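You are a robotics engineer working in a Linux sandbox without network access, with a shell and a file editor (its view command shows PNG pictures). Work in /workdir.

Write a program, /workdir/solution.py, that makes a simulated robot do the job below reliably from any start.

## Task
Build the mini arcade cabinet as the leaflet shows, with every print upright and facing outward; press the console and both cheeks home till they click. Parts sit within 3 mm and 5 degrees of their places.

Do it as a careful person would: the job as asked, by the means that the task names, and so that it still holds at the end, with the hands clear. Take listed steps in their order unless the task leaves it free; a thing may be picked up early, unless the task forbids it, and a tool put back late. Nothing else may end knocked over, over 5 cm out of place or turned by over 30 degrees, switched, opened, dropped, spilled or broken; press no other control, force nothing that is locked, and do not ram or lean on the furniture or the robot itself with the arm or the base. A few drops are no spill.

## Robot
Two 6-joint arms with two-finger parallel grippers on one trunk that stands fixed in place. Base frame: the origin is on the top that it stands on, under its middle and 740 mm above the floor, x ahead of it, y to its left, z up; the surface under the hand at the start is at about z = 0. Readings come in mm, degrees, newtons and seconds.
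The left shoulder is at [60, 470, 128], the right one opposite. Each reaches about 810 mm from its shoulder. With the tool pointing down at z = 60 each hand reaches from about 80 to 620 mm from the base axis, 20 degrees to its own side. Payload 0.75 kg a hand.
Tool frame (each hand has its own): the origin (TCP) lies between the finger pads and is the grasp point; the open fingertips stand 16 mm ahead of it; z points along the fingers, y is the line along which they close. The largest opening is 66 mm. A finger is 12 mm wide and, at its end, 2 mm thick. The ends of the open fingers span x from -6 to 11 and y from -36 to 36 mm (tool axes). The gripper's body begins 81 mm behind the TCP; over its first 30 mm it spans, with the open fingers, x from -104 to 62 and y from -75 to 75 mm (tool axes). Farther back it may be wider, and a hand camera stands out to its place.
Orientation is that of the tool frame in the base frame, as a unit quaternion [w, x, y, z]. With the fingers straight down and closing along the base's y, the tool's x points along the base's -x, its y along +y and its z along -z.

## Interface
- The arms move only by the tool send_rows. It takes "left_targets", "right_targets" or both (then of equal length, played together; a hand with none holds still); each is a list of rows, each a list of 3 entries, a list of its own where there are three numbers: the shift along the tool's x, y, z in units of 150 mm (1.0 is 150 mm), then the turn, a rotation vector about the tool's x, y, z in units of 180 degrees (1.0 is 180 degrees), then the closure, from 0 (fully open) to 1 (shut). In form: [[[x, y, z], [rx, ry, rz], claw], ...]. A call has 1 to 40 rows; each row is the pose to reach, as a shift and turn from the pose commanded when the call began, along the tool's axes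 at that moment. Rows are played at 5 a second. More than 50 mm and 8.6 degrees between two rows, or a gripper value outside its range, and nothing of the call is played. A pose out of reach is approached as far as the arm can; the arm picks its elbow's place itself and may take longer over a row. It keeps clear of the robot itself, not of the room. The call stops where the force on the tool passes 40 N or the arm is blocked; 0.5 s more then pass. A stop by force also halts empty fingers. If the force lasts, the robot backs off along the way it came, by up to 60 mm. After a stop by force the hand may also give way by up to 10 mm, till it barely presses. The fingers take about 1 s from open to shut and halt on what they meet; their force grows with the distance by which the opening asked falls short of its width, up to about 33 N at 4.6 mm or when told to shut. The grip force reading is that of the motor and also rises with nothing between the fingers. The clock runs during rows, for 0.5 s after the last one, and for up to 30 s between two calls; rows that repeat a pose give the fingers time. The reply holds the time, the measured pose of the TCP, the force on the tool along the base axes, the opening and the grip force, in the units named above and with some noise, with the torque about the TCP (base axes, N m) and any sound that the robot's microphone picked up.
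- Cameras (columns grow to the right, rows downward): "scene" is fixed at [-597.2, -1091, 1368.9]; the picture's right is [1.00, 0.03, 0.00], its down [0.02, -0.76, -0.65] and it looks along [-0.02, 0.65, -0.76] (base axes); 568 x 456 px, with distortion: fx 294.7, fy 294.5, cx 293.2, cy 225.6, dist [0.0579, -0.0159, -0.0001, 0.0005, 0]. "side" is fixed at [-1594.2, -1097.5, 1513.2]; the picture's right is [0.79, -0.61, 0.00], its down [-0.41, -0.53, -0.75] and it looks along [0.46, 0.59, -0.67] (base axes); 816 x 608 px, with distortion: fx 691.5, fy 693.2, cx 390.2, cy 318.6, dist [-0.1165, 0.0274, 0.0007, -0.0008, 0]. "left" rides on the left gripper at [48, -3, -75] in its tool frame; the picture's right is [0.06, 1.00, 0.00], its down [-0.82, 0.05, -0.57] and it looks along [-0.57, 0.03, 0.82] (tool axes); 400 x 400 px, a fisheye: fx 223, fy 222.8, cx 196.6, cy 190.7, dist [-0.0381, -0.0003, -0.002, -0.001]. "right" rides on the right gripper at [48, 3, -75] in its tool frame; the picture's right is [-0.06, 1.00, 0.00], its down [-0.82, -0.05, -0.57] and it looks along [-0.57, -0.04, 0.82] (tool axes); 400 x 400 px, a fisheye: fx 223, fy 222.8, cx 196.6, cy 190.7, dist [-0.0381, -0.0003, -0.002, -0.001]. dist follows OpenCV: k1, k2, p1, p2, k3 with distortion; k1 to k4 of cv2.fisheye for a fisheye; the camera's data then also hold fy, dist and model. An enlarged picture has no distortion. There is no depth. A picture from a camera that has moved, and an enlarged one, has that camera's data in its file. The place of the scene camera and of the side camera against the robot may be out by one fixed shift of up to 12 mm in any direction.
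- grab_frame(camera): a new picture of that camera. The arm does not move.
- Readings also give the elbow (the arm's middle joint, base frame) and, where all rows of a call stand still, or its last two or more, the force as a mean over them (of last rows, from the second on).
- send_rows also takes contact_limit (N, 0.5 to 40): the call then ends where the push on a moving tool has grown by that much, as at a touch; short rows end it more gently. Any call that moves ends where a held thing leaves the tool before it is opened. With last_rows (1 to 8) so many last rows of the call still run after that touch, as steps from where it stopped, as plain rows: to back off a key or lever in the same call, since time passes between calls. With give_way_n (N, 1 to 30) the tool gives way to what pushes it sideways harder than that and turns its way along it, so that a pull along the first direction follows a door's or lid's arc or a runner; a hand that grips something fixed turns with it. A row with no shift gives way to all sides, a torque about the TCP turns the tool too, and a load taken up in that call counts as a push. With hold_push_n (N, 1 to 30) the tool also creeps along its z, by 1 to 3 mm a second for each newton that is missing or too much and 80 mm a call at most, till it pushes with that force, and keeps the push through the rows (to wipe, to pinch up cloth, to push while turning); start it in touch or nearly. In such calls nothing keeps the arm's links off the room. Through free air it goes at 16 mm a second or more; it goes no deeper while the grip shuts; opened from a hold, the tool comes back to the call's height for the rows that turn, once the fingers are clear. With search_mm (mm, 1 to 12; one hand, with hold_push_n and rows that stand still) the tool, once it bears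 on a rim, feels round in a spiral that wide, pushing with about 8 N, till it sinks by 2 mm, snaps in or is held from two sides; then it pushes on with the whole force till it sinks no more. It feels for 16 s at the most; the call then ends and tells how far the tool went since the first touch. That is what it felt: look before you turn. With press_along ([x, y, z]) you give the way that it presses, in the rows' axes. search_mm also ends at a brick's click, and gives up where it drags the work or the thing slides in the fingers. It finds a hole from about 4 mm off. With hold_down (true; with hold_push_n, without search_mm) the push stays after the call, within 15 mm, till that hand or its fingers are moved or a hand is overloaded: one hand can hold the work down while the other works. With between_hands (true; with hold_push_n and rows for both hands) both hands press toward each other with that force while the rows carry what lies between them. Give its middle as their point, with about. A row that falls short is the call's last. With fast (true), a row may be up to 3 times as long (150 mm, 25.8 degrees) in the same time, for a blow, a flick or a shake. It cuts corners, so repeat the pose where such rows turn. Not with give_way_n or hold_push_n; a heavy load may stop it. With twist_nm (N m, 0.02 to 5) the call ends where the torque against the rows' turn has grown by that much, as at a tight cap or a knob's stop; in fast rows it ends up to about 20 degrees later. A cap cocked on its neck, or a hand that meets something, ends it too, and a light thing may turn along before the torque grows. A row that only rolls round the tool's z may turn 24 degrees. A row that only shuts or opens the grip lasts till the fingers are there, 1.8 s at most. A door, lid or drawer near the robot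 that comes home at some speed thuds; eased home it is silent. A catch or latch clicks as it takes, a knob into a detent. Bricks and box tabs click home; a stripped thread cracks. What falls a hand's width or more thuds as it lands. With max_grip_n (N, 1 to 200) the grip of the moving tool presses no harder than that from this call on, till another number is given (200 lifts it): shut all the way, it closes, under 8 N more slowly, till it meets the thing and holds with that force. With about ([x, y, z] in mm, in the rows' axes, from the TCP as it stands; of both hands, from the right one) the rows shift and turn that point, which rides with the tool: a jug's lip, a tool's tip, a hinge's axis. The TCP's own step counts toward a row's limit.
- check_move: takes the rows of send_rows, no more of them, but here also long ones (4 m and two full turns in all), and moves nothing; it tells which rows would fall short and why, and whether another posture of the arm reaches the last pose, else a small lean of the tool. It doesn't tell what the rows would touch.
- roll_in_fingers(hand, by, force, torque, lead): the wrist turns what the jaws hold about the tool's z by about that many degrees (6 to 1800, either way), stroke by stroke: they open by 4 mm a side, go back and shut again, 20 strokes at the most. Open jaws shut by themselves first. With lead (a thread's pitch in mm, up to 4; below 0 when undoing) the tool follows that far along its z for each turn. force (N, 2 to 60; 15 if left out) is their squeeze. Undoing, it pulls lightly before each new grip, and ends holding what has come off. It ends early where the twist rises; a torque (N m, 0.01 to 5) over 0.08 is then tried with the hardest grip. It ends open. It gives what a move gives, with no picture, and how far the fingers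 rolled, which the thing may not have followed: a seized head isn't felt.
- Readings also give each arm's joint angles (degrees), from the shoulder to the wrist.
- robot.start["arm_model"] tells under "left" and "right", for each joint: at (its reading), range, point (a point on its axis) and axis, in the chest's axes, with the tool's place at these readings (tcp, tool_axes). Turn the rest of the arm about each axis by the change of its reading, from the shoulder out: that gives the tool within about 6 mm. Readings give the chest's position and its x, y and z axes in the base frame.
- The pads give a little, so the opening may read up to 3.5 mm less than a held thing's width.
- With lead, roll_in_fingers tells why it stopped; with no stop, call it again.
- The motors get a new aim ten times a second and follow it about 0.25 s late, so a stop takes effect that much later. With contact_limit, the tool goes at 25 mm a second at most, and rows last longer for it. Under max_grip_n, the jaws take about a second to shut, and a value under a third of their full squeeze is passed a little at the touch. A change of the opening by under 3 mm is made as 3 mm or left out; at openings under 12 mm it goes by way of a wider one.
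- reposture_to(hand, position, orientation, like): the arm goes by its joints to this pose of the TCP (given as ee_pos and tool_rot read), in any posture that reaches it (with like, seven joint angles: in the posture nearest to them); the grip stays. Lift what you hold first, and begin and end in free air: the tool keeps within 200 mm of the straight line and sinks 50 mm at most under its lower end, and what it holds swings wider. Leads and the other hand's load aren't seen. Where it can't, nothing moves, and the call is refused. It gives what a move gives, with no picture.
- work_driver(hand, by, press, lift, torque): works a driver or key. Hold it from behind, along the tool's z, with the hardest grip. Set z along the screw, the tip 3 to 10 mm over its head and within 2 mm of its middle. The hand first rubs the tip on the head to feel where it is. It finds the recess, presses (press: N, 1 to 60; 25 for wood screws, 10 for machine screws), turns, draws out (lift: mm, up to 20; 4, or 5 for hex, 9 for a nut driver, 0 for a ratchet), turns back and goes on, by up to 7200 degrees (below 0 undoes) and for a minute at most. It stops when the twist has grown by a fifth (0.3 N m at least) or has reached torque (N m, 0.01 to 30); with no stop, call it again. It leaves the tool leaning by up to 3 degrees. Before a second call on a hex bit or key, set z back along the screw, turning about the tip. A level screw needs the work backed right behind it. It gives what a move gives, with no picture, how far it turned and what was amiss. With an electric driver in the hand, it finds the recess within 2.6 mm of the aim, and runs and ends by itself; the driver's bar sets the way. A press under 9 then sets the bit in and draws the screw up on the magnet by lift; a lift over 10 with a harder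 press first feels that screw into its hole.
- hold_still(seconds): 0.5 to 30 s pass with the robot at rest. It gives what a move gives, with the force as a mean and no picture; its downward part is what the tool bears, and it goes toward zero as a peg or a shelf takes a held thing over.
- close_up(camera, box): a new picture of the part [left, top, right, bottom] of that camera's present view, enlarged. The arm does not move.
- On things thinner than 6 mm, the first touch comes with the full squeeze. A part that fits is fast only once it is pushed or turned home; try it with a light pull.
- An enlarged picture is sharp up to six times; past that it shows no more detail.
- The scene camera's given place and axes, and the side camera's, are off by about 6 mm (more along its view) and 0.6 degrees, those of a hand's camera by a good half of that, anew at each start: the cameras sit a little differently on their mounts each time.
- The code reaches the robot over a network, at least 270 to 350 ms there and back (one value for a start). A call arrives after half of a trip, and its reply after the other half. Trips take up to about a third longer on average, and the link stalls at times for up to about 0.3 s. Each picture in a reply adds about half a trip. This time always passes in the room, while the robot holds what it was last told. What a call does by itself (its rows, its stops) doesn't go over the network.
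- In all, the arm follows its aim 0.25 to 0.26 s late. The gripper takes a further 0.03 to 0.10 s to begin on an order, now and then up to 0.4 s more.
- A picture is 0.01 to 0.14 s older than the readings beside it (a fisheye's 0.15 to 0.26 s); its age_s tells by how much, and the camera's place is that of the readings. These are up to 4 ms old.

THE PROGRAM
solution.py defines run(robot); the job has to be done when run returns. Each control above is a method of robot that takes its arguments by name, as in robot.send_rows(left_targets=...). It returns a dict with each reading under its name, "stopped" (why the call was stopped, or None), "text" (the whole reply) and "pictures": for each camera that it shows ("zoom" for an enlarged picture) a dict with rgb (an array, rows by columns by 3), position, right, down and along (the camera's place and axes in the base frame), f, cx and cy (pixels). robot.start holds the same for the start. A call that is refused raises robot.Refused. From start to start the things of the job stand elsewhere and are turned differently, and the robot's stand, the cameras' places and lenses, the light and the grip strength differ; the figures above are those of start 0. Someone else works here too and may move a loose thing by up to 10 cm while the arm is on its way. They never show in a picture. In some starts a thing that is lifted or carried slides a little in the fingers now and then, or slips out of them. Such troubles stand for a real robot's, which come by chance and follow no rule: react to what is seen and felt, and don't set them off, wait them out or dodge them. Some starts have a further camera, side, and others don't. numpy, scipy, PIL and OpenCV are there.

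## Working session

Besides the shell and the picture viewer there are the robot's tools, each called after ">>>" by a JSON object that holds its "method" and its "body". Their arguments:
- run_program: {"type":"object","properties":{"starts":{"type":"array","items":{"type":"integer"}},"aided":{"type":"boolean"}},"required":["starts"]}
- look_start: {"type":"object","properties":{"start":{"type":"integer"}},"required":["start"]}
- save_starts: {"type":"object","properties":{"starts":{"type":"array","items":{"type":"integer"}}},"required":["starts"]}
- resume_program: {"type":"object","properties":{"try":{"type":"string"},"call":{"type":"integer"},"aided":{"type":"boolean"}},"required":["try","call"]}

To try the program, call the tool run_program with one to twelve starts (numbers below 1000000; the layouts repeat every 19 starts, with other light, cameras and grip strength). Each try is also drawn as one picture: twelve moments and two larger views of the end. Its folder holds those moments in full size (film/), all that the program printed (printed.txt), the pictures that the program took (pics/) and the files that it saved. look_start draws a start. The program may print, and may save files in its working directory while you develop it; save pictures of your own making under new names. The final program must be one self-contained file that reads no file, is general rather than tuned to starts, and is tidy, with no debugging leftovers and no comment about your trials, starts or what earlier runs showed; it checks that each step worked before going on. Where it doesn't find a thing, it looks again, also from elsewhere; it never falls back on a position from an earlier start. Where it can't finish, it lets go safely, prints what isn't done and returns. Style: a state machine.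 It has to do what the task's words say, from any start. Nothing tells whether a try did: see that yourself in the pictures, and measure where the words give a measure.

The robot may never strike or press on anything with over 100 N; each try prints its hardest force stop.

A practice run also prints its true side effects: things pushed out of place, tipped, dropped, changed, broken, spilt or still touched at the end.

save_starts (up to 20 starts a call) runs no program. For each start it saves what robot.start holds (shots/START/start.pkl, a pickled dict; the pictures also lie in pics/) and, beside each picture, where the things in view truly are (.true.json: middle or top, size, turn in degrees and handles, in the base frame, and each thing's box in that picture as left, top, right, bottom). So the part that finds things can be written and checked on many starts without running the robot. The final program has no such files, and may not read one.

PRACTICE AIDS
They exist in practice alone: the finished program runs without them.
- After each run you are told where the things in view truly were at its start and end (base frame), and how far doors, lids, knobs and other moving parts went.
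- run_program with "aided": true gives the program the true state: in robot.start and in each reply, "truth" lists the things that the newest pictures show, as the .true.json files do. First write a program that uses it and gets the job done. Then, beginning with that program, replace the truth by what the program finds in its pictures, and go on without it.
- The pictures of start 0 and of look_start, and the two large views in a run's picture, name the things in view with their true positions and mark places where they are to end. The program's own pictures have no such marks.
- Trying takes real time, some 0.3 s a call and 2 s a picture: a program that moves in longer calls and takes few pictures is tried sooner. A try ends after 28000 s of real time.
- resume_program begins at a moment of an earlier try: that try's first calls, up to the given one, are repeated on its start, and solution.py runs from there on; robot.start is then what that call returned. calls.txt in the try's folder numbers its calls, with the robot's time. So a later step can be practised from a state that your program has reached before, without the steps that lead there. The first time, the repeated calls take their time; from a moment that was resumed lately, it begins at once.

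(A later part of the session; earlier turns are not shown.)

View /workdir/runs/002_start0/film.png

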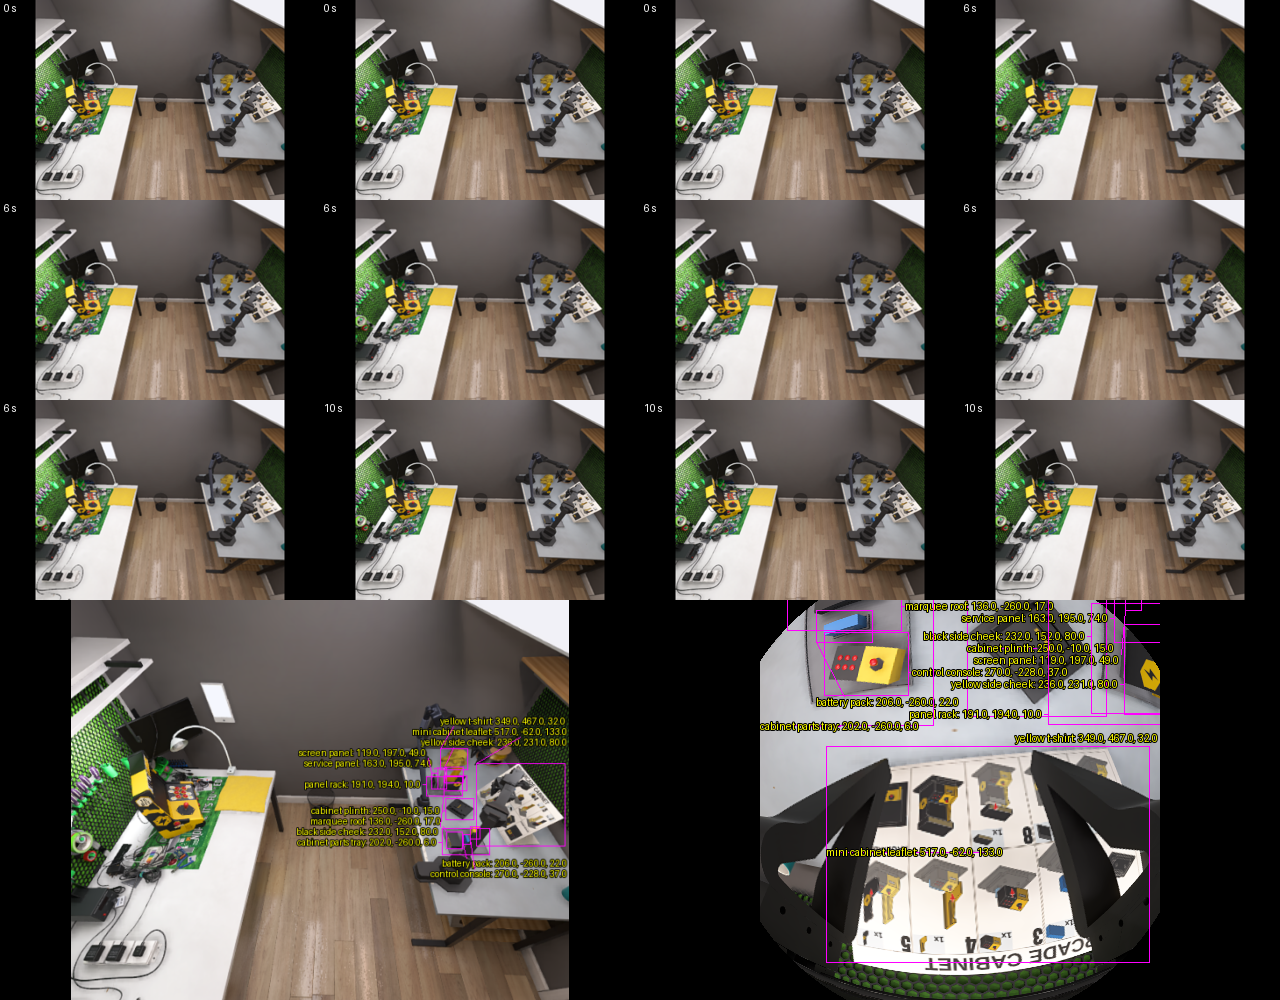

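```bash
cd /workdir; cat > mont.py <<'E'
import sys,cv2,numpy as np
def montage(ims,cols,size=None):
    h=max(i.shape[0] for i in ims); w=max(i.shape[1] for i in ims)
    rows=(len(ims)+cols-1)//cols
    out=np.zeros((rows*h,cols*w,3),np.uint8)
    for k,i in enumerate(ims):
        out[(k//cols)*h:(k//cols)*h+i.shape[0],(k%cols)*w:(k%cols)*w+i.shape[1]]=i
    return out
if __name__=='__main__':
    out,cols,scale,rot=sys.argv[1],int(sys.argv[2]),float(sys.argv[3]),int(sys.argv[4])
    ims=[]
    for f in sys.argv[5:]:
        i=cv2.imread(f)
        if rot&1: i=i[::-1,::-1]
        if rot&2: i=(255*(i/255.)**0.55).astype(np.uint8)
        i=cv2.resize(i,None,fx=scale,fy=scale,interpolation=cv2.INTER_CUBIC if scale>1 else cv2.INTER_AREA)
        cv2.putText(i,f.split('/')[-1][:-4],(3,14),0,0.5,(0,255,0),1)
        ims.append(i)
    cv2.imwrite(out,montage(ims,cols))
E
python3 mont.py v/a.png 3 1.3 1 runs/002_start0/pics/00[1-9]_zoom.png; python3 mont.py v/b.png 2 1 0 runs/002_start0/pics/01[0-2]_zoom.png
```

```text
(no output)
```

View /workdir/v/a.png

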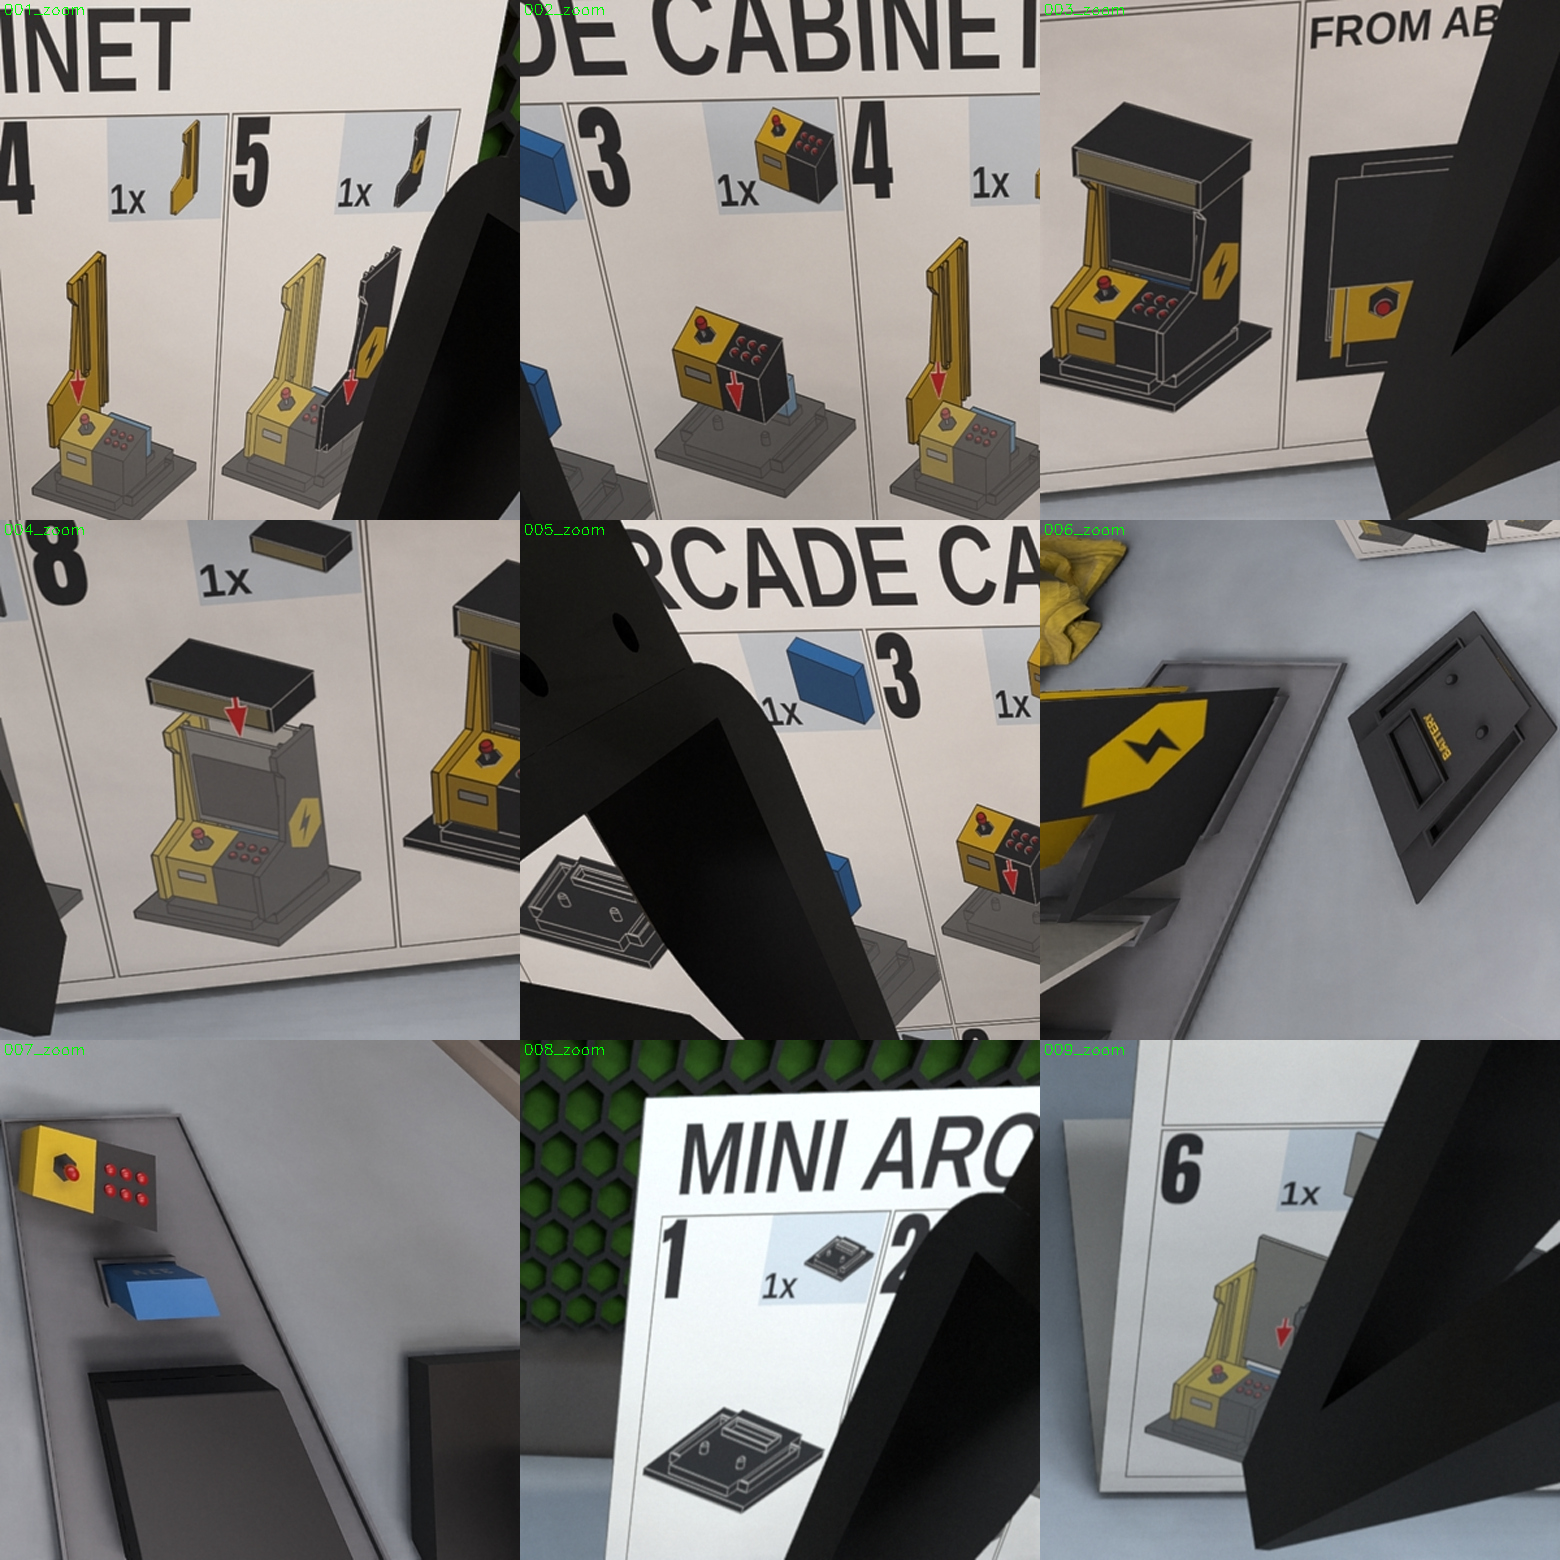

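View /workdir/v/b.png

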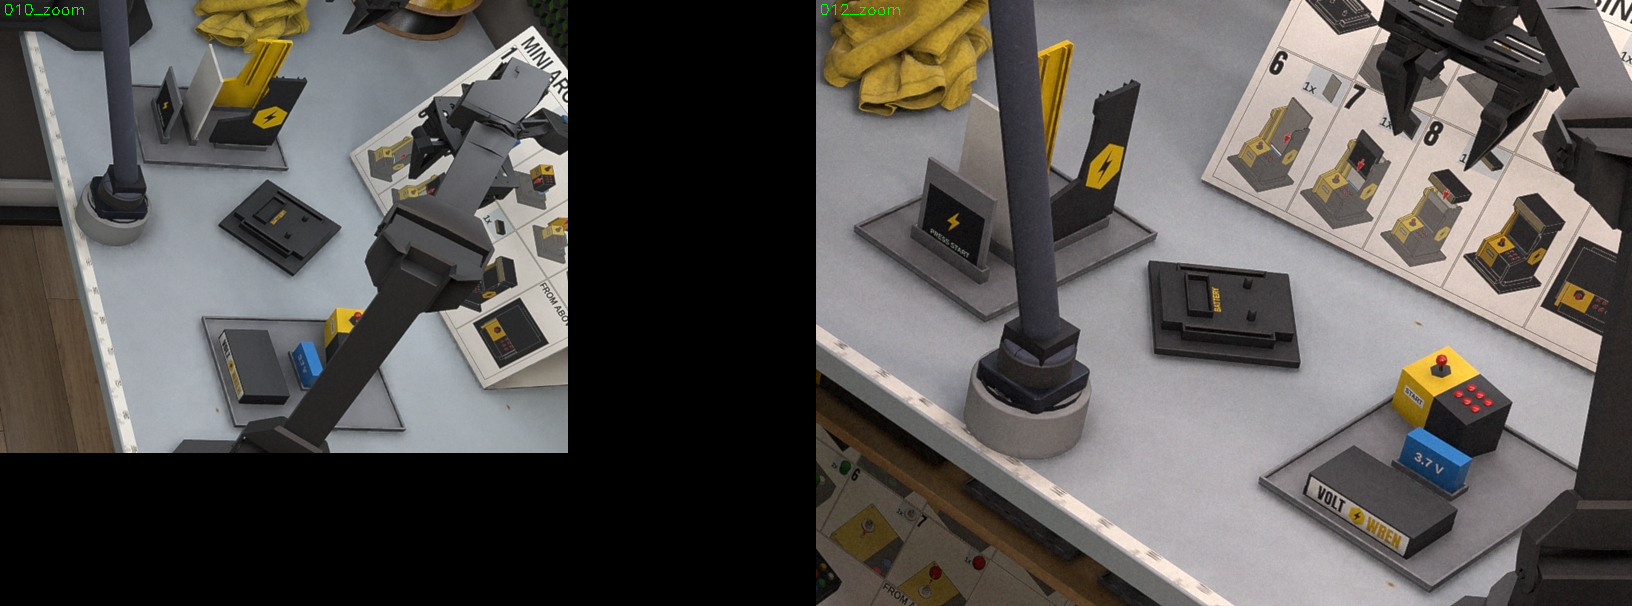

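```bash
cd /workdir; mkdir -p dev; cat > dev/base0.py <<'E'
import numpy as np, cv2, pickle, time, os
from scipy.spatial.transform import Rotation as Rot
def pose(R=None,p=(0,0,0)):
    T=np.eye(4)
    if R is not None: T[:3,:3]=R
    T[:3,3]=p
    return T
def inv(T):
    return pose(T[:3,:3].T,-T[:3,:3].T@T[:3,3])
def rotv(v): return Rot.from_rotvec(np.asarray(v,float),degrees=True).as_matrix()
def vrot(R): return Rot.from_matrix(R).as_rotvec(degrees=True)
def unit(v):
    v=np.asarray(v,float); return v/np.linalg.norm(v)
def read_pose(r,h):
    q=r[h+'_tool_rot']
    return pose(Rot.from_quat([q[1],q[2],q[3],q[0]]).as_matrix(),r[h+'_ee_pos'])
def cam_pose(p):
    R=np.array([p['right'],p['down'],p['along']],float).T
    u,_,vt=np.linalg.svd(R)
    return pose(u@vt,p['position'])
def ik(T,h):
    s=1 if h=='right' else -1
    S=np.array([60,-470*s,128.])
    W=T[:3,3]-199.8*T[:3,2]-S
    az=np.arctan2(W[1],W[0]); r=np.hypot(W[0],W[1]); d=np.linalg.norm(W)
    a,b=305.9,300.
    c=(d*d-a*a-b*b)/(2*a*b)
    if c>1: return None,d
    e=np.arccos(c)
    up=np.arctan2(r,W[2])-np.arctan2(b*np.sin(e),a+b*np.cos(e))
    F=rotv([0,0,np.degrees(az)])@rotv([0,np.degrees(up+e),0])
    M=F.T@T[:3,:3]
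    q5,q6,q7=Rot.from_matrix(M).as_euler('ZYZ',degrees=True)
    return np.array([s*np.degrees(az),np.degrees(up)-11.23,0,np.degrees(e)+11.23,s*q5,q6,s*q7]),d
class Arm:
    def __init__(s,robot,h):
        s.robot=robot; s.h=h; s.last=robot.start
        s.cmd=read_pose(robot.start,h); s.T=s.cmd.copy(); s.claw=0
        s.cam=inv(s.T)@cam_pose(robot.start['pictures'][h]) if h in robot.start['pictures'] else None
    def send(s,poses,claws=None,**kw):
        rows=[]
        for i,P in enumerate(poses):
            D=inv(s.cmd)@P
            rows.append([(D[:3,3]/150).tolist(),(vrot(D[:3,:3])/180).tolist(),float(s.claw if claws is None else claws[i])])
        r=s.robot.send_rows(**{s.h+'_targets':rows},**kw)
        s.cmd=poses[-1].copy(); s.last=r; s.T=read_pose(r,s.h)
        if claws is not None: s.claw=claws[-1]
        if r['stopped']: print('STOP',r['text'])
        return r
    def path(s,A,B,step=35,turn=8):
        w=vrot(B[:3,:3]@A[:3,:3].T); d=B[:3,3]-A[:3,3]
        n=max(1,int(np.ceil(max(np.linalg.norm(d)/step,np.linalg.norm(w)/turn))))
        return [pose(rotv(w*k/n)@A[:3,:3],A[:3,3]+d*k/n) for k in range(1,n+1)]
    def go(s,*Ts,step=35,turn=8,hold=1,**kw):
        ps=[];A=s.cmd
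        for B in Ts: ps+=s.path(A,B,step,turn); A=B
        ps+=[A]*hold
        for i in range(0,len(ps),40): r=s.send(ps[i:i+40],**kw)
        return r
    def err(s):
        return np.round(np.r_[s.T[:3,3]-s.cmd[:3,3],vrot(s.T[:3,:3]@s.cmd[:3,:3].T)],2)
    def look_pose(s,eye,target,up,off=15):
        # the ray `off` degrees above the picture's middle hits the target
        z=unit(np.subtract(target,eye)); y=unit(np.asarray(up,float)-z*(z@up)); x=np.cross(y,z)
        R=np.array([x,y,z]).T@rotv([-off,0,0])
        return pose(R,eye)@inv(s.cam)
def fish_px(K,P):
    P=np.atleast_2d(P); r=np.hypot(P[:,0],P[:,1])+1e-9; th=np.arctan2(r,P[:,2]); k=K['dist']
    d=th*(1+k[0]*th**2+k[1]*th**4+k[2]*th**6+k[3]*th**8)
    return np.c_[K['cx']+K['f']*d*P[:,0]/r,K['cy']+K['fy']*d*P[:,1]/r]
def zoom_at(arm,target,radius):
    C=arm.T@arm.cam; K=arm.robot.start['pictures'][arm.h]
    P=(inv(C)@np.r_[target,1])[:3]; u=fish_px(K,P)[0]; rr=K['f']*np.arctan(radius/np.linalg.norm(P))
    box=np.clip([u[0]-rr,u[1]-rr,u[0]+rr,u[1]+rr],0,400)
    return arm.robot.close_up(camera=arm.h,box=[float(b) for b in box])['pictures']['zoom']
E
cat > /tmp/a.py <<'E'
import sys; sys.path.insert(0,'dev')
from base0 import *
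class R: start=pickle.load(open('shots/5/start.pkl','rb'))
np.set_printoptions(suppress=True,precision=2,linewidth=150)
L=Arm(R,'left'); Rr=Arm(R,'right')
for a in (L,Rr): print(ik(a.T,a.h),R.start[a.h+'_joint angles']); print(a.cam.round(4).tolist())
P=(236,5,15)
for a,eye,t,up in [(Rr,(236,0,230),P,(0,1,0)),(Rr,(236,-130,160),P,(0,0,1)),(Rr,(330,-100,150),P,(0,0,1)),(Rr,(140,-100,150),P,(0,0,1)),(Rr,(236,-150,90),P,(0,0,1)),
   (Rr,(150,60,230),(243,240,90),(0,0,1)),(Rr,(260,90,270),(260,240,120),(0,0,1)),(Rr,(360,90,200),(260,240,100),(0,0,1)),
   (L,(265,240,330),(265,240,155),(0,-1,0)),(L,(265,160,330),(265,160,155),(0,-1,0)),(L,(260,310,270),(260,160,120),(0,0,1)),(L,(243,400,200),(243,240,80),(0,0,1)),(L,(390,200,230),(243,200,80),(0,-1,0))]:
    T=a.look_pose(eye,t,up); print(a.h,eye,T[:3,3],T[:3,2],ik(T,a.h))
E
python3 /tmp/a.py
```

```text
(array([34.3 ,  9.68,  0.  , 79.93,  0.01, 91.21, 34.08]), np.float64(500.23474368011273)) [34.3, 9.8, 0.0, 79.8, 0.0, 91.3, 34.1]
[[0.0613, -0.8168, -0.5736, 47.5727], [0.9981, 0.0497, 0.0359, -2.2003], [-0.0008, -0.5747, 0.8183, -73.2536], [0.0, 0.0, 0.0, 1.0]]
(array([53.01, 21.13,  0.  , 63.43, -0.05, 96.27, 52.78]), np.float64(544.1270984958186)) [53.0, 21.2, 0.0, 63.4, 0.0, 96.4, 52.8]
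[[-0.0598, -0.8169, -0.5737, 48.5828], [0.9982, -0.0487, -0.0347, 2.9988], [0.0004, -0.5747, 0.8184, -74.3539], [0.0, 0.0, 0.0, 1.0]]
right (236, 0, 230) [236.06  22.2  143.95] [-0.   -0.32 -0.95] (None, np.float64(618.6290355350217))
right (236, -130, 160) [236.06 -56.25 110.42] [-0.    0.39 -0.92] (array([ 62.34,   8.82,   0.  , 104.94,  14.39,  46.67, -39.19]), np.float64(414.36542038792476))
right (330, -100, 150) [279.04 -42.99 104.71] [-0.29  0.33 -0.9 ] (array([ 52.45,  22.98,   0.  ,  85.87,  27.75,  68.5 , -92.56]), np.float64(481.8677999235513))
right (140, -100, 150) [191.78 -43.45 105.07] [ 0.3   0.33 -0.9 ] (array([ 78.74,   7.7 ,   0.  , 108.69, -19.97,  42.33,  40.06]), np.float64(399.6632271810869))
right (236, -150, 90) [236.06 -63.3   70.48] [-0.    0.7  -0.72] (array([ 56.65,   7.8 ,   0.  , 124.84,  70.63,  23.95, -97.69]), np.float64(331.7429149232744))
right (150, 60, 230) [188.   133.43 197.41] [ 0.26  0.51 -0.82] (array([ 81.47,  31.24,   0.  ,  57.44, -12.63,  58.13,  18.85]), np.float64(557.2991526201183))
right (260, 90, 270) [260.06 165.47 223.08] [-0.    0.42 -0.91] (None, np.float64(648.3036765966331))
right (360, 90, 200) [312.64 161.15 175.68] [-0.36  0.54 -0.76] (None, np.float64(646.6218405270333))
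left (265, 240, 330) [264.22 220.43 244.85] [-0.    0.34 -0.94] (array([ 57.28,   3.6 ,   0.  ,  84.72, -11.24, 108.47, -38.22]), np.float64(485.520544312027))
left (265, 160, 330) [264.22 140.43 244.85] [-0.    0.34 -0.94] (array([ 62.83,  18.13,   0.  ,  64.62,  -9.91, 114.96, -33.47]), np.float64(541.3295973139648))
left (260, 310, 270) [259.22 235.95 223.63] [-0.   -0.42 -0.91] (array([ 36.93, -20.55,   0.  , 115.33,  20.91,  70.9 , -61.01]), np.float64(372.62364088111957))
left (243, 400, 200) [242.22 320.14 164.57] [-0.   -0.55 -0.84] (array([ 12.64, -30.48,   0.  , 136.89,  34.64,  69.48, -92.18]), np.float64(276.7123889847108))
left (390, 200, 230) [329.84 180.43 169.73] [-0.66  0.34 -0.67] (array([ 41.75,  39.95,   0.  ,  53.13,  14.42, 133.04, -54.65]), np.float64(565.8484107855467))
```

```bash
cd /workdir; cat > dev/e1.py <<'E'
def run(robot):
    np.set_printoptions(suppress=True,precision=2,linewidth=150)
    L=Arm(robot,'left'); R=Arm(robot,'right'); log=[]
    D=np.diag([-1.,1,-1])
    def view(a,eye,up,shots,via=None):
        T=a.look_pose(eye,shots[0][1],up); q,d=ik(T,a.h)
        if q is None or q[5]>125: print('skip',eye,d); return
        hi=T.copy(); hi[2,3]=max(T[2,3],a.cmd[2,3],via or 0); h0=a.cmd.copy(); h0[2,3]=hi[2,3]
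        t=time.time(); a.go(h0,hi,T,hold=3); print(a.h,eye,a.err(),a.last[a.h+'_joint angles'],q,a.last[a.h+'_ft_force'],a.last['time'],round(time.time()-t,1))
        for name,t,rad in shots:
            p=zoom_at(a,t,rad); log.append(dict(name=name,hand=a.h,pic=p,T=a.T,q=a.last[a.h+'_joint angles']))
    L.go(pose(D,(330,330,260)))
    P=[('plinth',(236,5,15),75)]
    view(R,(236,-30,220),(0,1,0),P+[('plinthd',(236+40,5+12,20),32),('plinthd',(236-8,5+22,20),36)])
    view(R,(236,-130,160),(0,0,1),P)
    view(R,(330,-100,160),(0,0,1),P)
    view(R,(140,-100,150),(0,0,1),P)
    view(R,(200,-130,100),(0,0,1),P)
    Q=[('battery',(204,-260,22),40),('console',(272,-260,35),55),('roof',(134,-260,17),65)]
    view(R,(204,-280,220),(0,1,0),Q,via=160)
    view(R,(90,-220,170),(0,0,1),Q[:2])
    view(R,(320,-180,180),(-1,-1,0),Q)
    view(R,(150,60,230),(0,0,1),[('cheeks',(243,200,80),95),('panels',(150,200,70),85)],via=220)
    view(R,(243,-10,130),(0,0,1),[('black',(243,160,80),85),('panels',(150,200,70),80)])
    R.go(pose(D,(300,-200,240)))
    view(L,(265,240,330),(0,-1,0),[('ytop',(265,240,155),32),('yellow',(243,240,60),70),('btop',(265,160,155),32)])
    view(L,(265,160,330),(0,-1,0),[('btop',(265,160,155),32),('black',(243,160,60),70),('ytop',(265,240,155),32),('yellow',(243,240,80),65)])
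    view(L,(260,310,290),(0,0,1),[('btop',(265,160,135),40),('cheeks',(243,200,80),90)])
    view(L,(243,400,200),(0,0,1),[('yellow',(243,240,80),85),('panels',(150,200,70),80)])
    view(L,(370,260,250),(-1,-1,0),[('cheeks',(243,200,80),90),('btop',(265,160,135),40),('service',(172,200,90),70)],via=250)
    view(L,(60,300,230),(0,0,1),[('panels',(150,200,70),85),('btop',(265,160,135),40),('cheeks',(243,200,80),90)],via=250)
    pickle.dump(log,open('survey1.pkl','wb'))
E
cat dev/base0.py dev/e1.py > solution.py
```

```text
(no output)
```

>>> {"method": "run_program", "body": {"starts": [5]}}

```text
start 5: the program ran to its end; ended at 71 s after 54 calls; force stops 0; side effects: none; picture: runs/003_start5/film.png
truly, at the start (base frame, mm): cabinet plinth middle [236.0, 5.0, 15.0], turned 18.0 degrees; battery pack middle [204.0, -260.0, 22.0], turned -90.0 degrees; service panel middle [172.0, 200.0, 74.0], turned -90.0 degrees; screen panel middle [128.0, 200.0, 49.0], turned -90.0 degrees; marquee roof middle [134.0, -260.0, 17.0], turned -90.0 degrees; control console middle [272.0, -260.0, 37.0], turned -90.0 degrees; yellow side cheek middle [243.0, 240.0, 80.0], turned -90.0 degrees; black side cheek middle [243.0, 160.0, 80.0], turned -90.0 degrees; mini cabinet leaflet middle [537.0, -47.0, 133.0], turned -82.0 degrees; panel rack middle [200.0, 200.0, 10.0], turned -90.0 degrees; yellow t-shirt middle [349.0, 467.0, 32.0], its own corners (two of the hem, then the upper outer ends) [[344.0, 546.0, 1.0], [353.0, 474.0, 1.0], [251.0, 418.0, 1.0], [426.0, 522.0, 1.0]], the middle of its top edge [327.0, 383.0, 5.0], 20% lying open; cabinet parts tray middle [200.0, -260.0, 6.0], turned -90.0 degrees; yellow filament spool middle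 [630.0, 501.0, 90.0], turned -105.0 degrees; black filament spool middle [630.0, 505.0, 30.0], turned -65.0 degrees
truly, at the end (base frame, mm): cabinet plinth middle [236.0, 5.0, 15.0], turned 18.0 degrees; battery pack middle [204.0, -260.0, 22.0], turned -90.0 degrees; service panel middle [172.0, 200.0, 74.0], turned -90.0 degrees; screen panel middle [128.0, 200.0, 49.0], turned -90.0 degrees; marquee roof middle [134.0, -260.0, 17.0], turned -90.0 degrees; control console middle [272.0, -260.0, 37.0], turned -90.0 degrees; yellow side cheek middle [243.0, 240.0, 80.0], turned -90.0 degrees; black side cheek middle [243.0, 160.0, 80.0], turned -90.0 degrees; cabinet parts tray middle [200.0, -260.0, 6.0], turned -90.0 degrees; panel rack middle [200.0, 200.0, 10.0], turned -90.0 degrees; yellow t-shirt middle [349.0, 467.0, 32.0], its own corners (two of the hem, then the upper outer ends) [[344.0, 546.0, 1.0], [353.0, 474.0, 1.0], [251.0, 418.0, 1.0], [426.0, 522.0, 1.0]], the middle of its top edge [327.0, 383.0, 5.0], 20% lying open; mini cabinet leaflet middle [537.0, -47.0, 133.0], turned -82.0 degrees
.8, -5.4, -2.5] 35.7 2.8
right (150, 60, 230) [  47.98 -362.65   30.66    2.9   -18.55  168.54] [46.3, 0.3, 0.0, 94.3, 8.9, 105.1, 175.4] [ 81.07  35.81   0.    49.   -12.11  69.65  22.88] [-2.3, -1.0, -4.3] 38.2 1.0
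right (243, -10, 130) [ -35.76 -271.23  107.85    1.23  -23.14  164.03] [64.9, 15.1, 0.0, 77.1, -5.6, 125.3, 162.9] [ 64.74  21.37   0.    96.88  62.42  22.81 -79.56] [-3.8, -8.9, -3.7] 41.3 1.8
left (265, 240, 330) [ 0.28 -0.83  3.35 -0.3  -0.43  0.06] [57.4, 3.5, 0.0, 84.2, -11.4, 108.7, -38.1] [ 57.28   3.6    0.    84.72 -11.24 108.47 -38.22] [1.6, -3.1, 3.9] 47.5 3.3
left (265, 160, 330) [ 0.18 -0.03 -1.05  0.37 -0.42 -0.11] [63.0, 18.1, 0.0, 64.9, -10.5, 114.8, -33.4] [ 62.83  18.13   0.    64.62  -9.91 114.96 -33.47] [-3.9, 8.7, -5.9] 51.2 2.7
left (260, 310, 290) [ 1.04 -0.42 -0.34  0.39  0.17 -0.07] [37.4, -20.1, 0.0, 111.1, 19.0, 74.6, -57.2] [ 37.37 -20.53   0.   111.46  19.13  74.23 -57.08] [5.3, -3.0, 3.8] 56.2 2.4
left (243, 400, 200) [-0.12 -1.84  2.93 -0.11 -0.66 -0.16] [13.3, -31.0, 0.0, 136.6, 34.5, 69.2, -91.7] [ 12.64 -30.48   0.   136.89  34.64  69.48 -92.18] [0.6, -0.6, 3.7] 60.0 2.2
left (370, 260, 250) [ 1.52 -0.16  6.03 -0.19 -0.71  0.3 ] [36.4, 9.5, 0.0, 85.7, 14.3, 101.7, -98.9] [ 36.31   9.82   0.    86.57  14.53 101.19 -99.28] [1.6, -0.4, 3.6] 64.7 2.7
STOP time: 69.7
left_ee_pos: [168.8, 239.9, 245.9]
left_tool_rot: [0.093, 0.602, 0.787, -0.104]
left_ft_force: [-1.7, 3.9, -3.1]
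left_ft_torque: [0.11, 0.12, 0.0]
left_width: 65.9
left_grip_force: 0.1
left_joint angles: [59.1, -29.3, 0.0, 115.6, 7.2, 79.5, -16.2]
left_elbow: [10.9, 551.9, 419.0]
right_ee_pos: [207.6, -188.5, 234.5]
right_tool_rot: [0.172, 0.73, 0.604, -0.271]
right_ft_force: [-1.3, -1.9, -1.3]
right_ft_torque: [0.19, -0.12, -0.01]
right_width: 65.9
right_grip_force: 0.1
right_joint angles: [65.0, 15.7, 0.0, 75.8, -5.2, 125.6, 164.1]
right_elbow: [117.9, -345.0, 401.1]
left joints allow a turn about the tool's z of: [160.0, -190.0]
the left upper arm leant on something, up to 48 N
chest position: [-0.1, -0.0, 128.0]
chest axes: [[1.0, 0.0, 0.0], [0.0, 1.0, 0.0], [0.0, 0.0, 1.0]]
hardest press of base, trunk or arm so far: 40 N
stops so far: 1
stopped in row 13 (left hand): the arm was blocked (upper arm on something outside); the commanded pose is now the measured one
left (60, 300, 230) [ 62.7   -7.71  68.48   1.9    5.6  -23.95] [59.1, -29.3, 0.0, 115.6, 7.2, 79.5, -16.2] [ 89.81 -35.46   0.   133.46 -14.24  67.44  42.08] [-1.7, 3.9, -3.1] 69.7 2.6
```

```bash
cd /workdir; head -12 runs/003_start5/printed.txt; ls runs/003_start5; cat > dev/show.py <<'E'
import sys,pickle,cv2,numpy as np
sys.path.insert(0,'/workdir')
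from mont import montage
log=pickle.load(open(sys.argv[1],'rb')); cols=int(sys.argv[2]); sc=float(sys.argv[3])
idx=[int(a) for a in sys.argv[4:]] or range(len(log))
ims=[]
for k in idx:
    i=log[k]['pic']['rgb'][::-1,::-1,::-1]; i=(255*(i/255.)**0.6).astype(np.uint8)
    i=cv2.resize(i,None,fx=sc,fy=sc,interpolation=cv2.INTER_CUBIC if sc>1 else cv2.INTER_AREA)
    cv2.putText(i,f"{k} {log[k]['name']}",(3,14),0,0.5,(0,255,0),1); ims.append(i)
cv2.imwrite('/workdir/v/a.png',montage(ims,cols))
E
python3 dev/show.py runs/003_start5/survey1.pkl 7 0.6
```

```text
right (236, -30, 220) [ 6.44 -7.17 78.91  0.73 -0.9  -5.54] [70.0, 47.4, 0.0, 17.7, -3.9, 124.1, -19.7] [ 70.96  40.62   0.    46.01  -3.44 103.19 -22.96] [-3.0, -8.4, -3.9] 5.2 2.2
right (236, -130, 160) [ 0.34 -6.35 73.08 -0.19 -0.65 -5.38] [63.2, 3.2, 0.0, 97.6, 8.9, 58.1, -28.3] [ 62.34   8.82   0.   104.94  14.39  46.67 -39.19] [3.1, 6.5, 2.1] 9.6 2.6
right (330, -100, 160) [ -0.95 -13.07  78.09   0.36  -0.71  -5.63] [52.5, 15.5, 0.0, 80.0, 23.2, 77.9, -81.0] [ 53.04  22.53   0.    84.52  25.25  69.94 -90.38] [-5.2, -7.2, -3.3] 13.1 2.1
right (140, -100, 150) [ 2.42 -4.85 77.93  0.5  -0.97 -5.54] [79.8, 2.7, 0.0, 99.7, -19.9, 57.1, 42.1] [ 78.74   7.7    0.   108.69 -19.97  42.33  40.06] [0.2, -2.2, -0.3] 17.5 2.8
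right (200, -130, 100) [ 0.49 -4.87 82.33  1.06 -1.15 -5.64] [68.8, -2.7, 0.0, 116.8, -0.6, 26.0, -3.9] [ 66.68   7.02   0.   122.31  23.19  13.42 -32.61] [0.2, 2.2, 3.5] 20.6 1.8
right (204, -280, 220) [-19.36  -4.29  72.88   0.56  -0.71  -5.46] [64.1, -12.6, 0.0, 108.5, -5.4, 96.8, -23.9] [ 61.74  -6.94   0.   117.13  -6.76  82.54 -30.05] [2.3, 5.5, 2.6] 24.6 2.8
right (90, -220, 170) [-17.38   0.86  76.18   1.13  -0.83  -5.62] [86.2, -19.5, 0.0, 119.1, -18.6, 86.5, 110.0] [ 82.08 -15.04   0.   130.45 -20.05  69.69 105.86] [0.8, 0.3, 4.4] 30.8 3.7
right (320, -180, 180) [-22.83 -12.26  74.63   1.09  -1.32   1.14] [46.5, 0.2, 0.0, 97.1, 8.7, 101.8, 175.4] [ 44.99   9.02   0.   100.88   8.53  91.14 173.46] [-4.8, -5.4, -2.5] 35.7 2.8
right (150, 60, 230) [  47.98 -362.65   30.66    2.9   -18.55  168.54] [46.3, 0.3, 0.0, 94.3, 8.9, 105.1, 175.4] [ 81.07  35.81   0.    49.   -12.11  69.65  22.88] [-2.3, -1.0, -4.3] 38.2 1.0
right (243, -10, 130) [ -35.76 -271.23  107.85    1.23  -23.14  164.03] [64.9, 15.1, 0.0, 77.1, -5.6, 125.3, 162.9] [ 64.74  21.37   0.    96.88  62.42  22.81 -79.56] [-3.8, -8.9, -3.7] 41.3 1.8
left (265, 240, 330) [ 0.28 -0.83  3.35 -0.3  -0.43  0.06] [57.4, 3.5, 0.0, 84.2, -11.4, 108.7, -38.1] [ 57.28   3.6    0.    84.72 -11.24 108.47 -38.22] [1.6, -3.1, 3.9] 47.5 3.3
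left (265, 160, 330) [ 0.18 -0.03 -1.05  0.37 -0.42 -0.11] [63.0, 18.1, 0.0, 64.9, -10.5, 114.8, -33.4] [ 62.83  18.13   0.    64.62  -9.91 114.96 -33.47] [-3.9, 8.7, -5.9] 51.2 2.7
calls.txt
film
film.png
pics
printed.txt
solution.py
survey1.pkl
```

View /workdir/v/a.png

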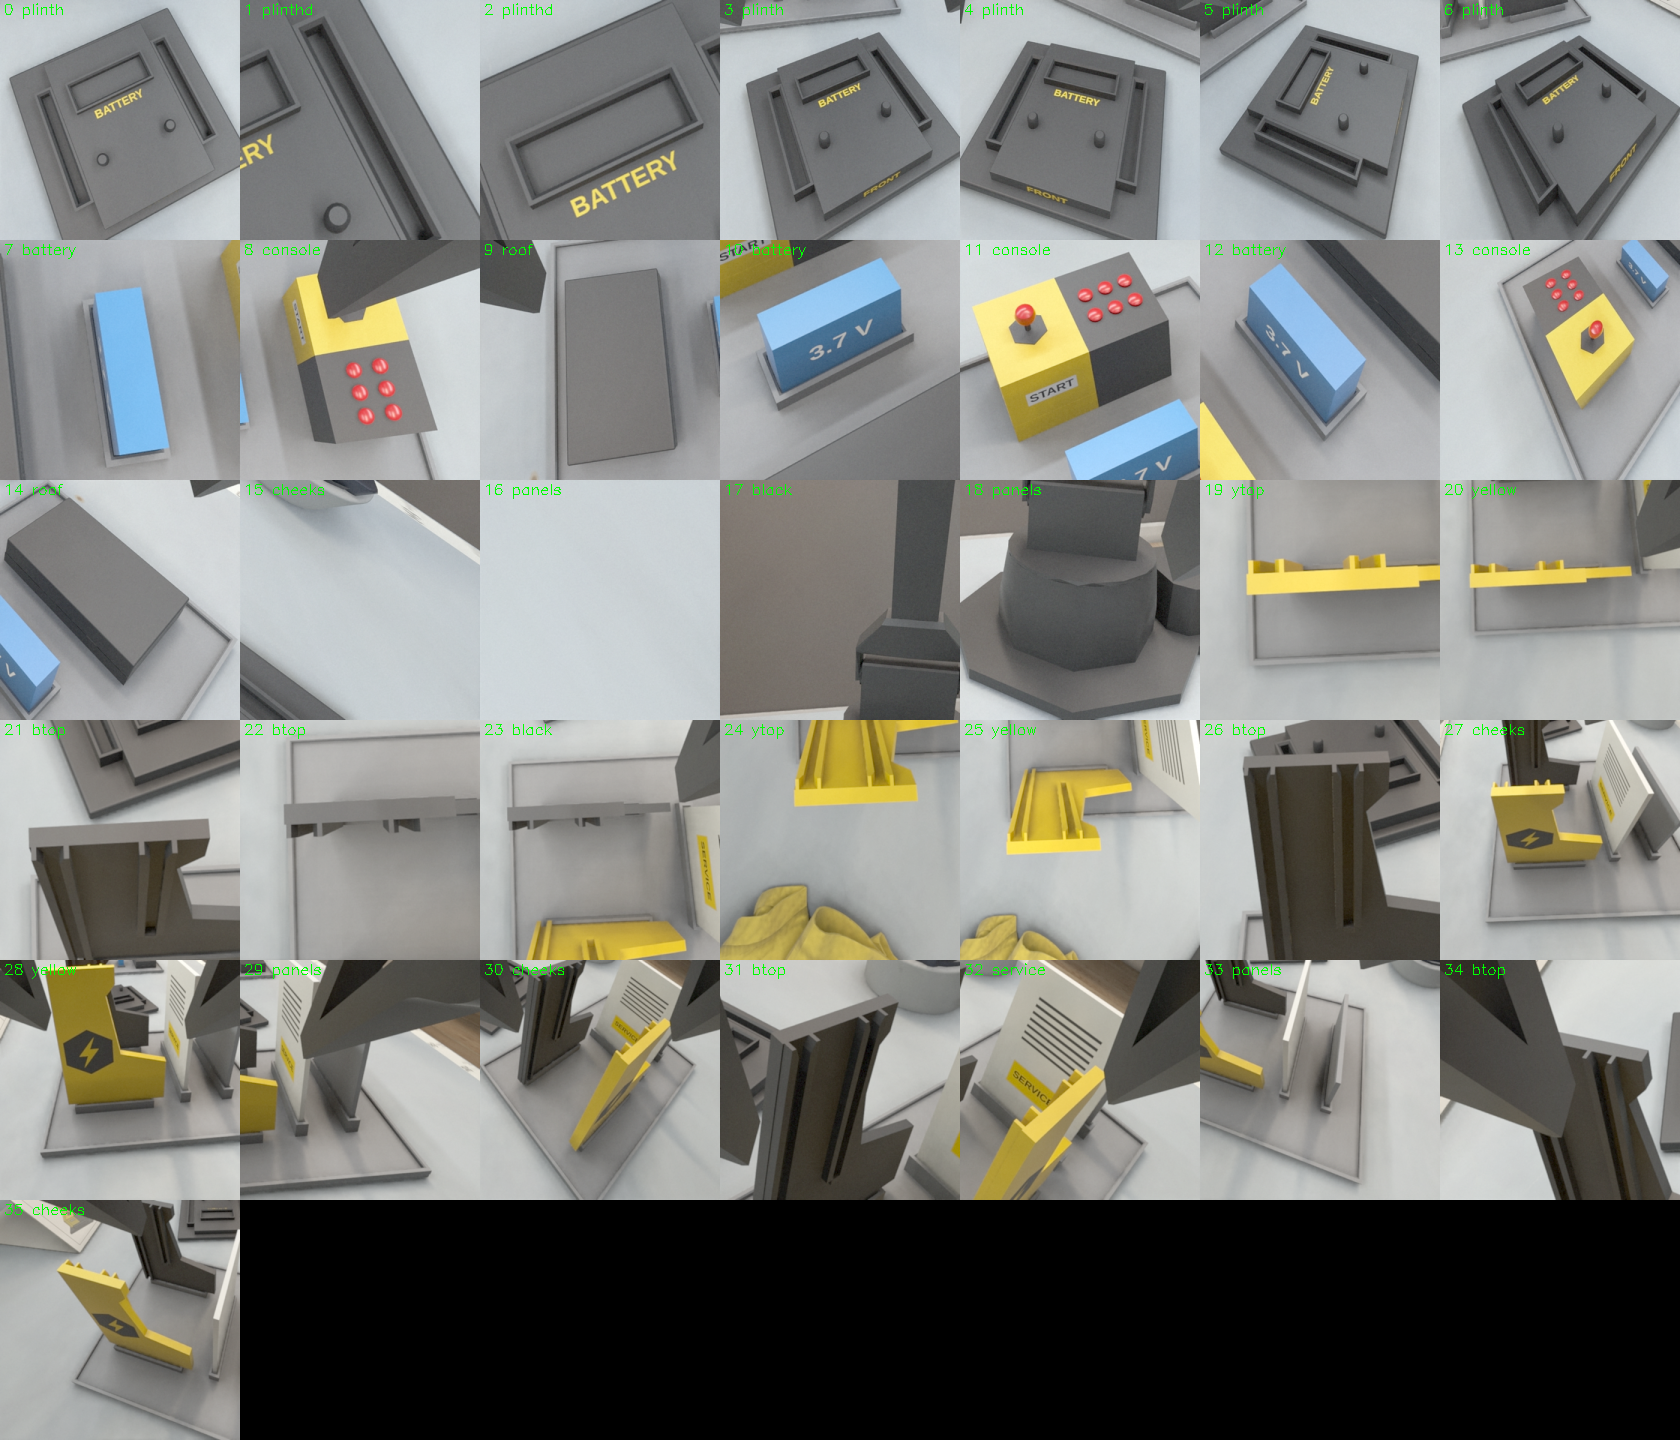

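```bash
cd /workdir; python3 dev/show.py runs/003_start5/survey1.pkl 2 2 0 4 6 1; cp v/a.png v/b.png; python3 dev/show.py runs/003_start5/survey1.pkl 2 2 19 26 28 25
```

```text
(no output)
```

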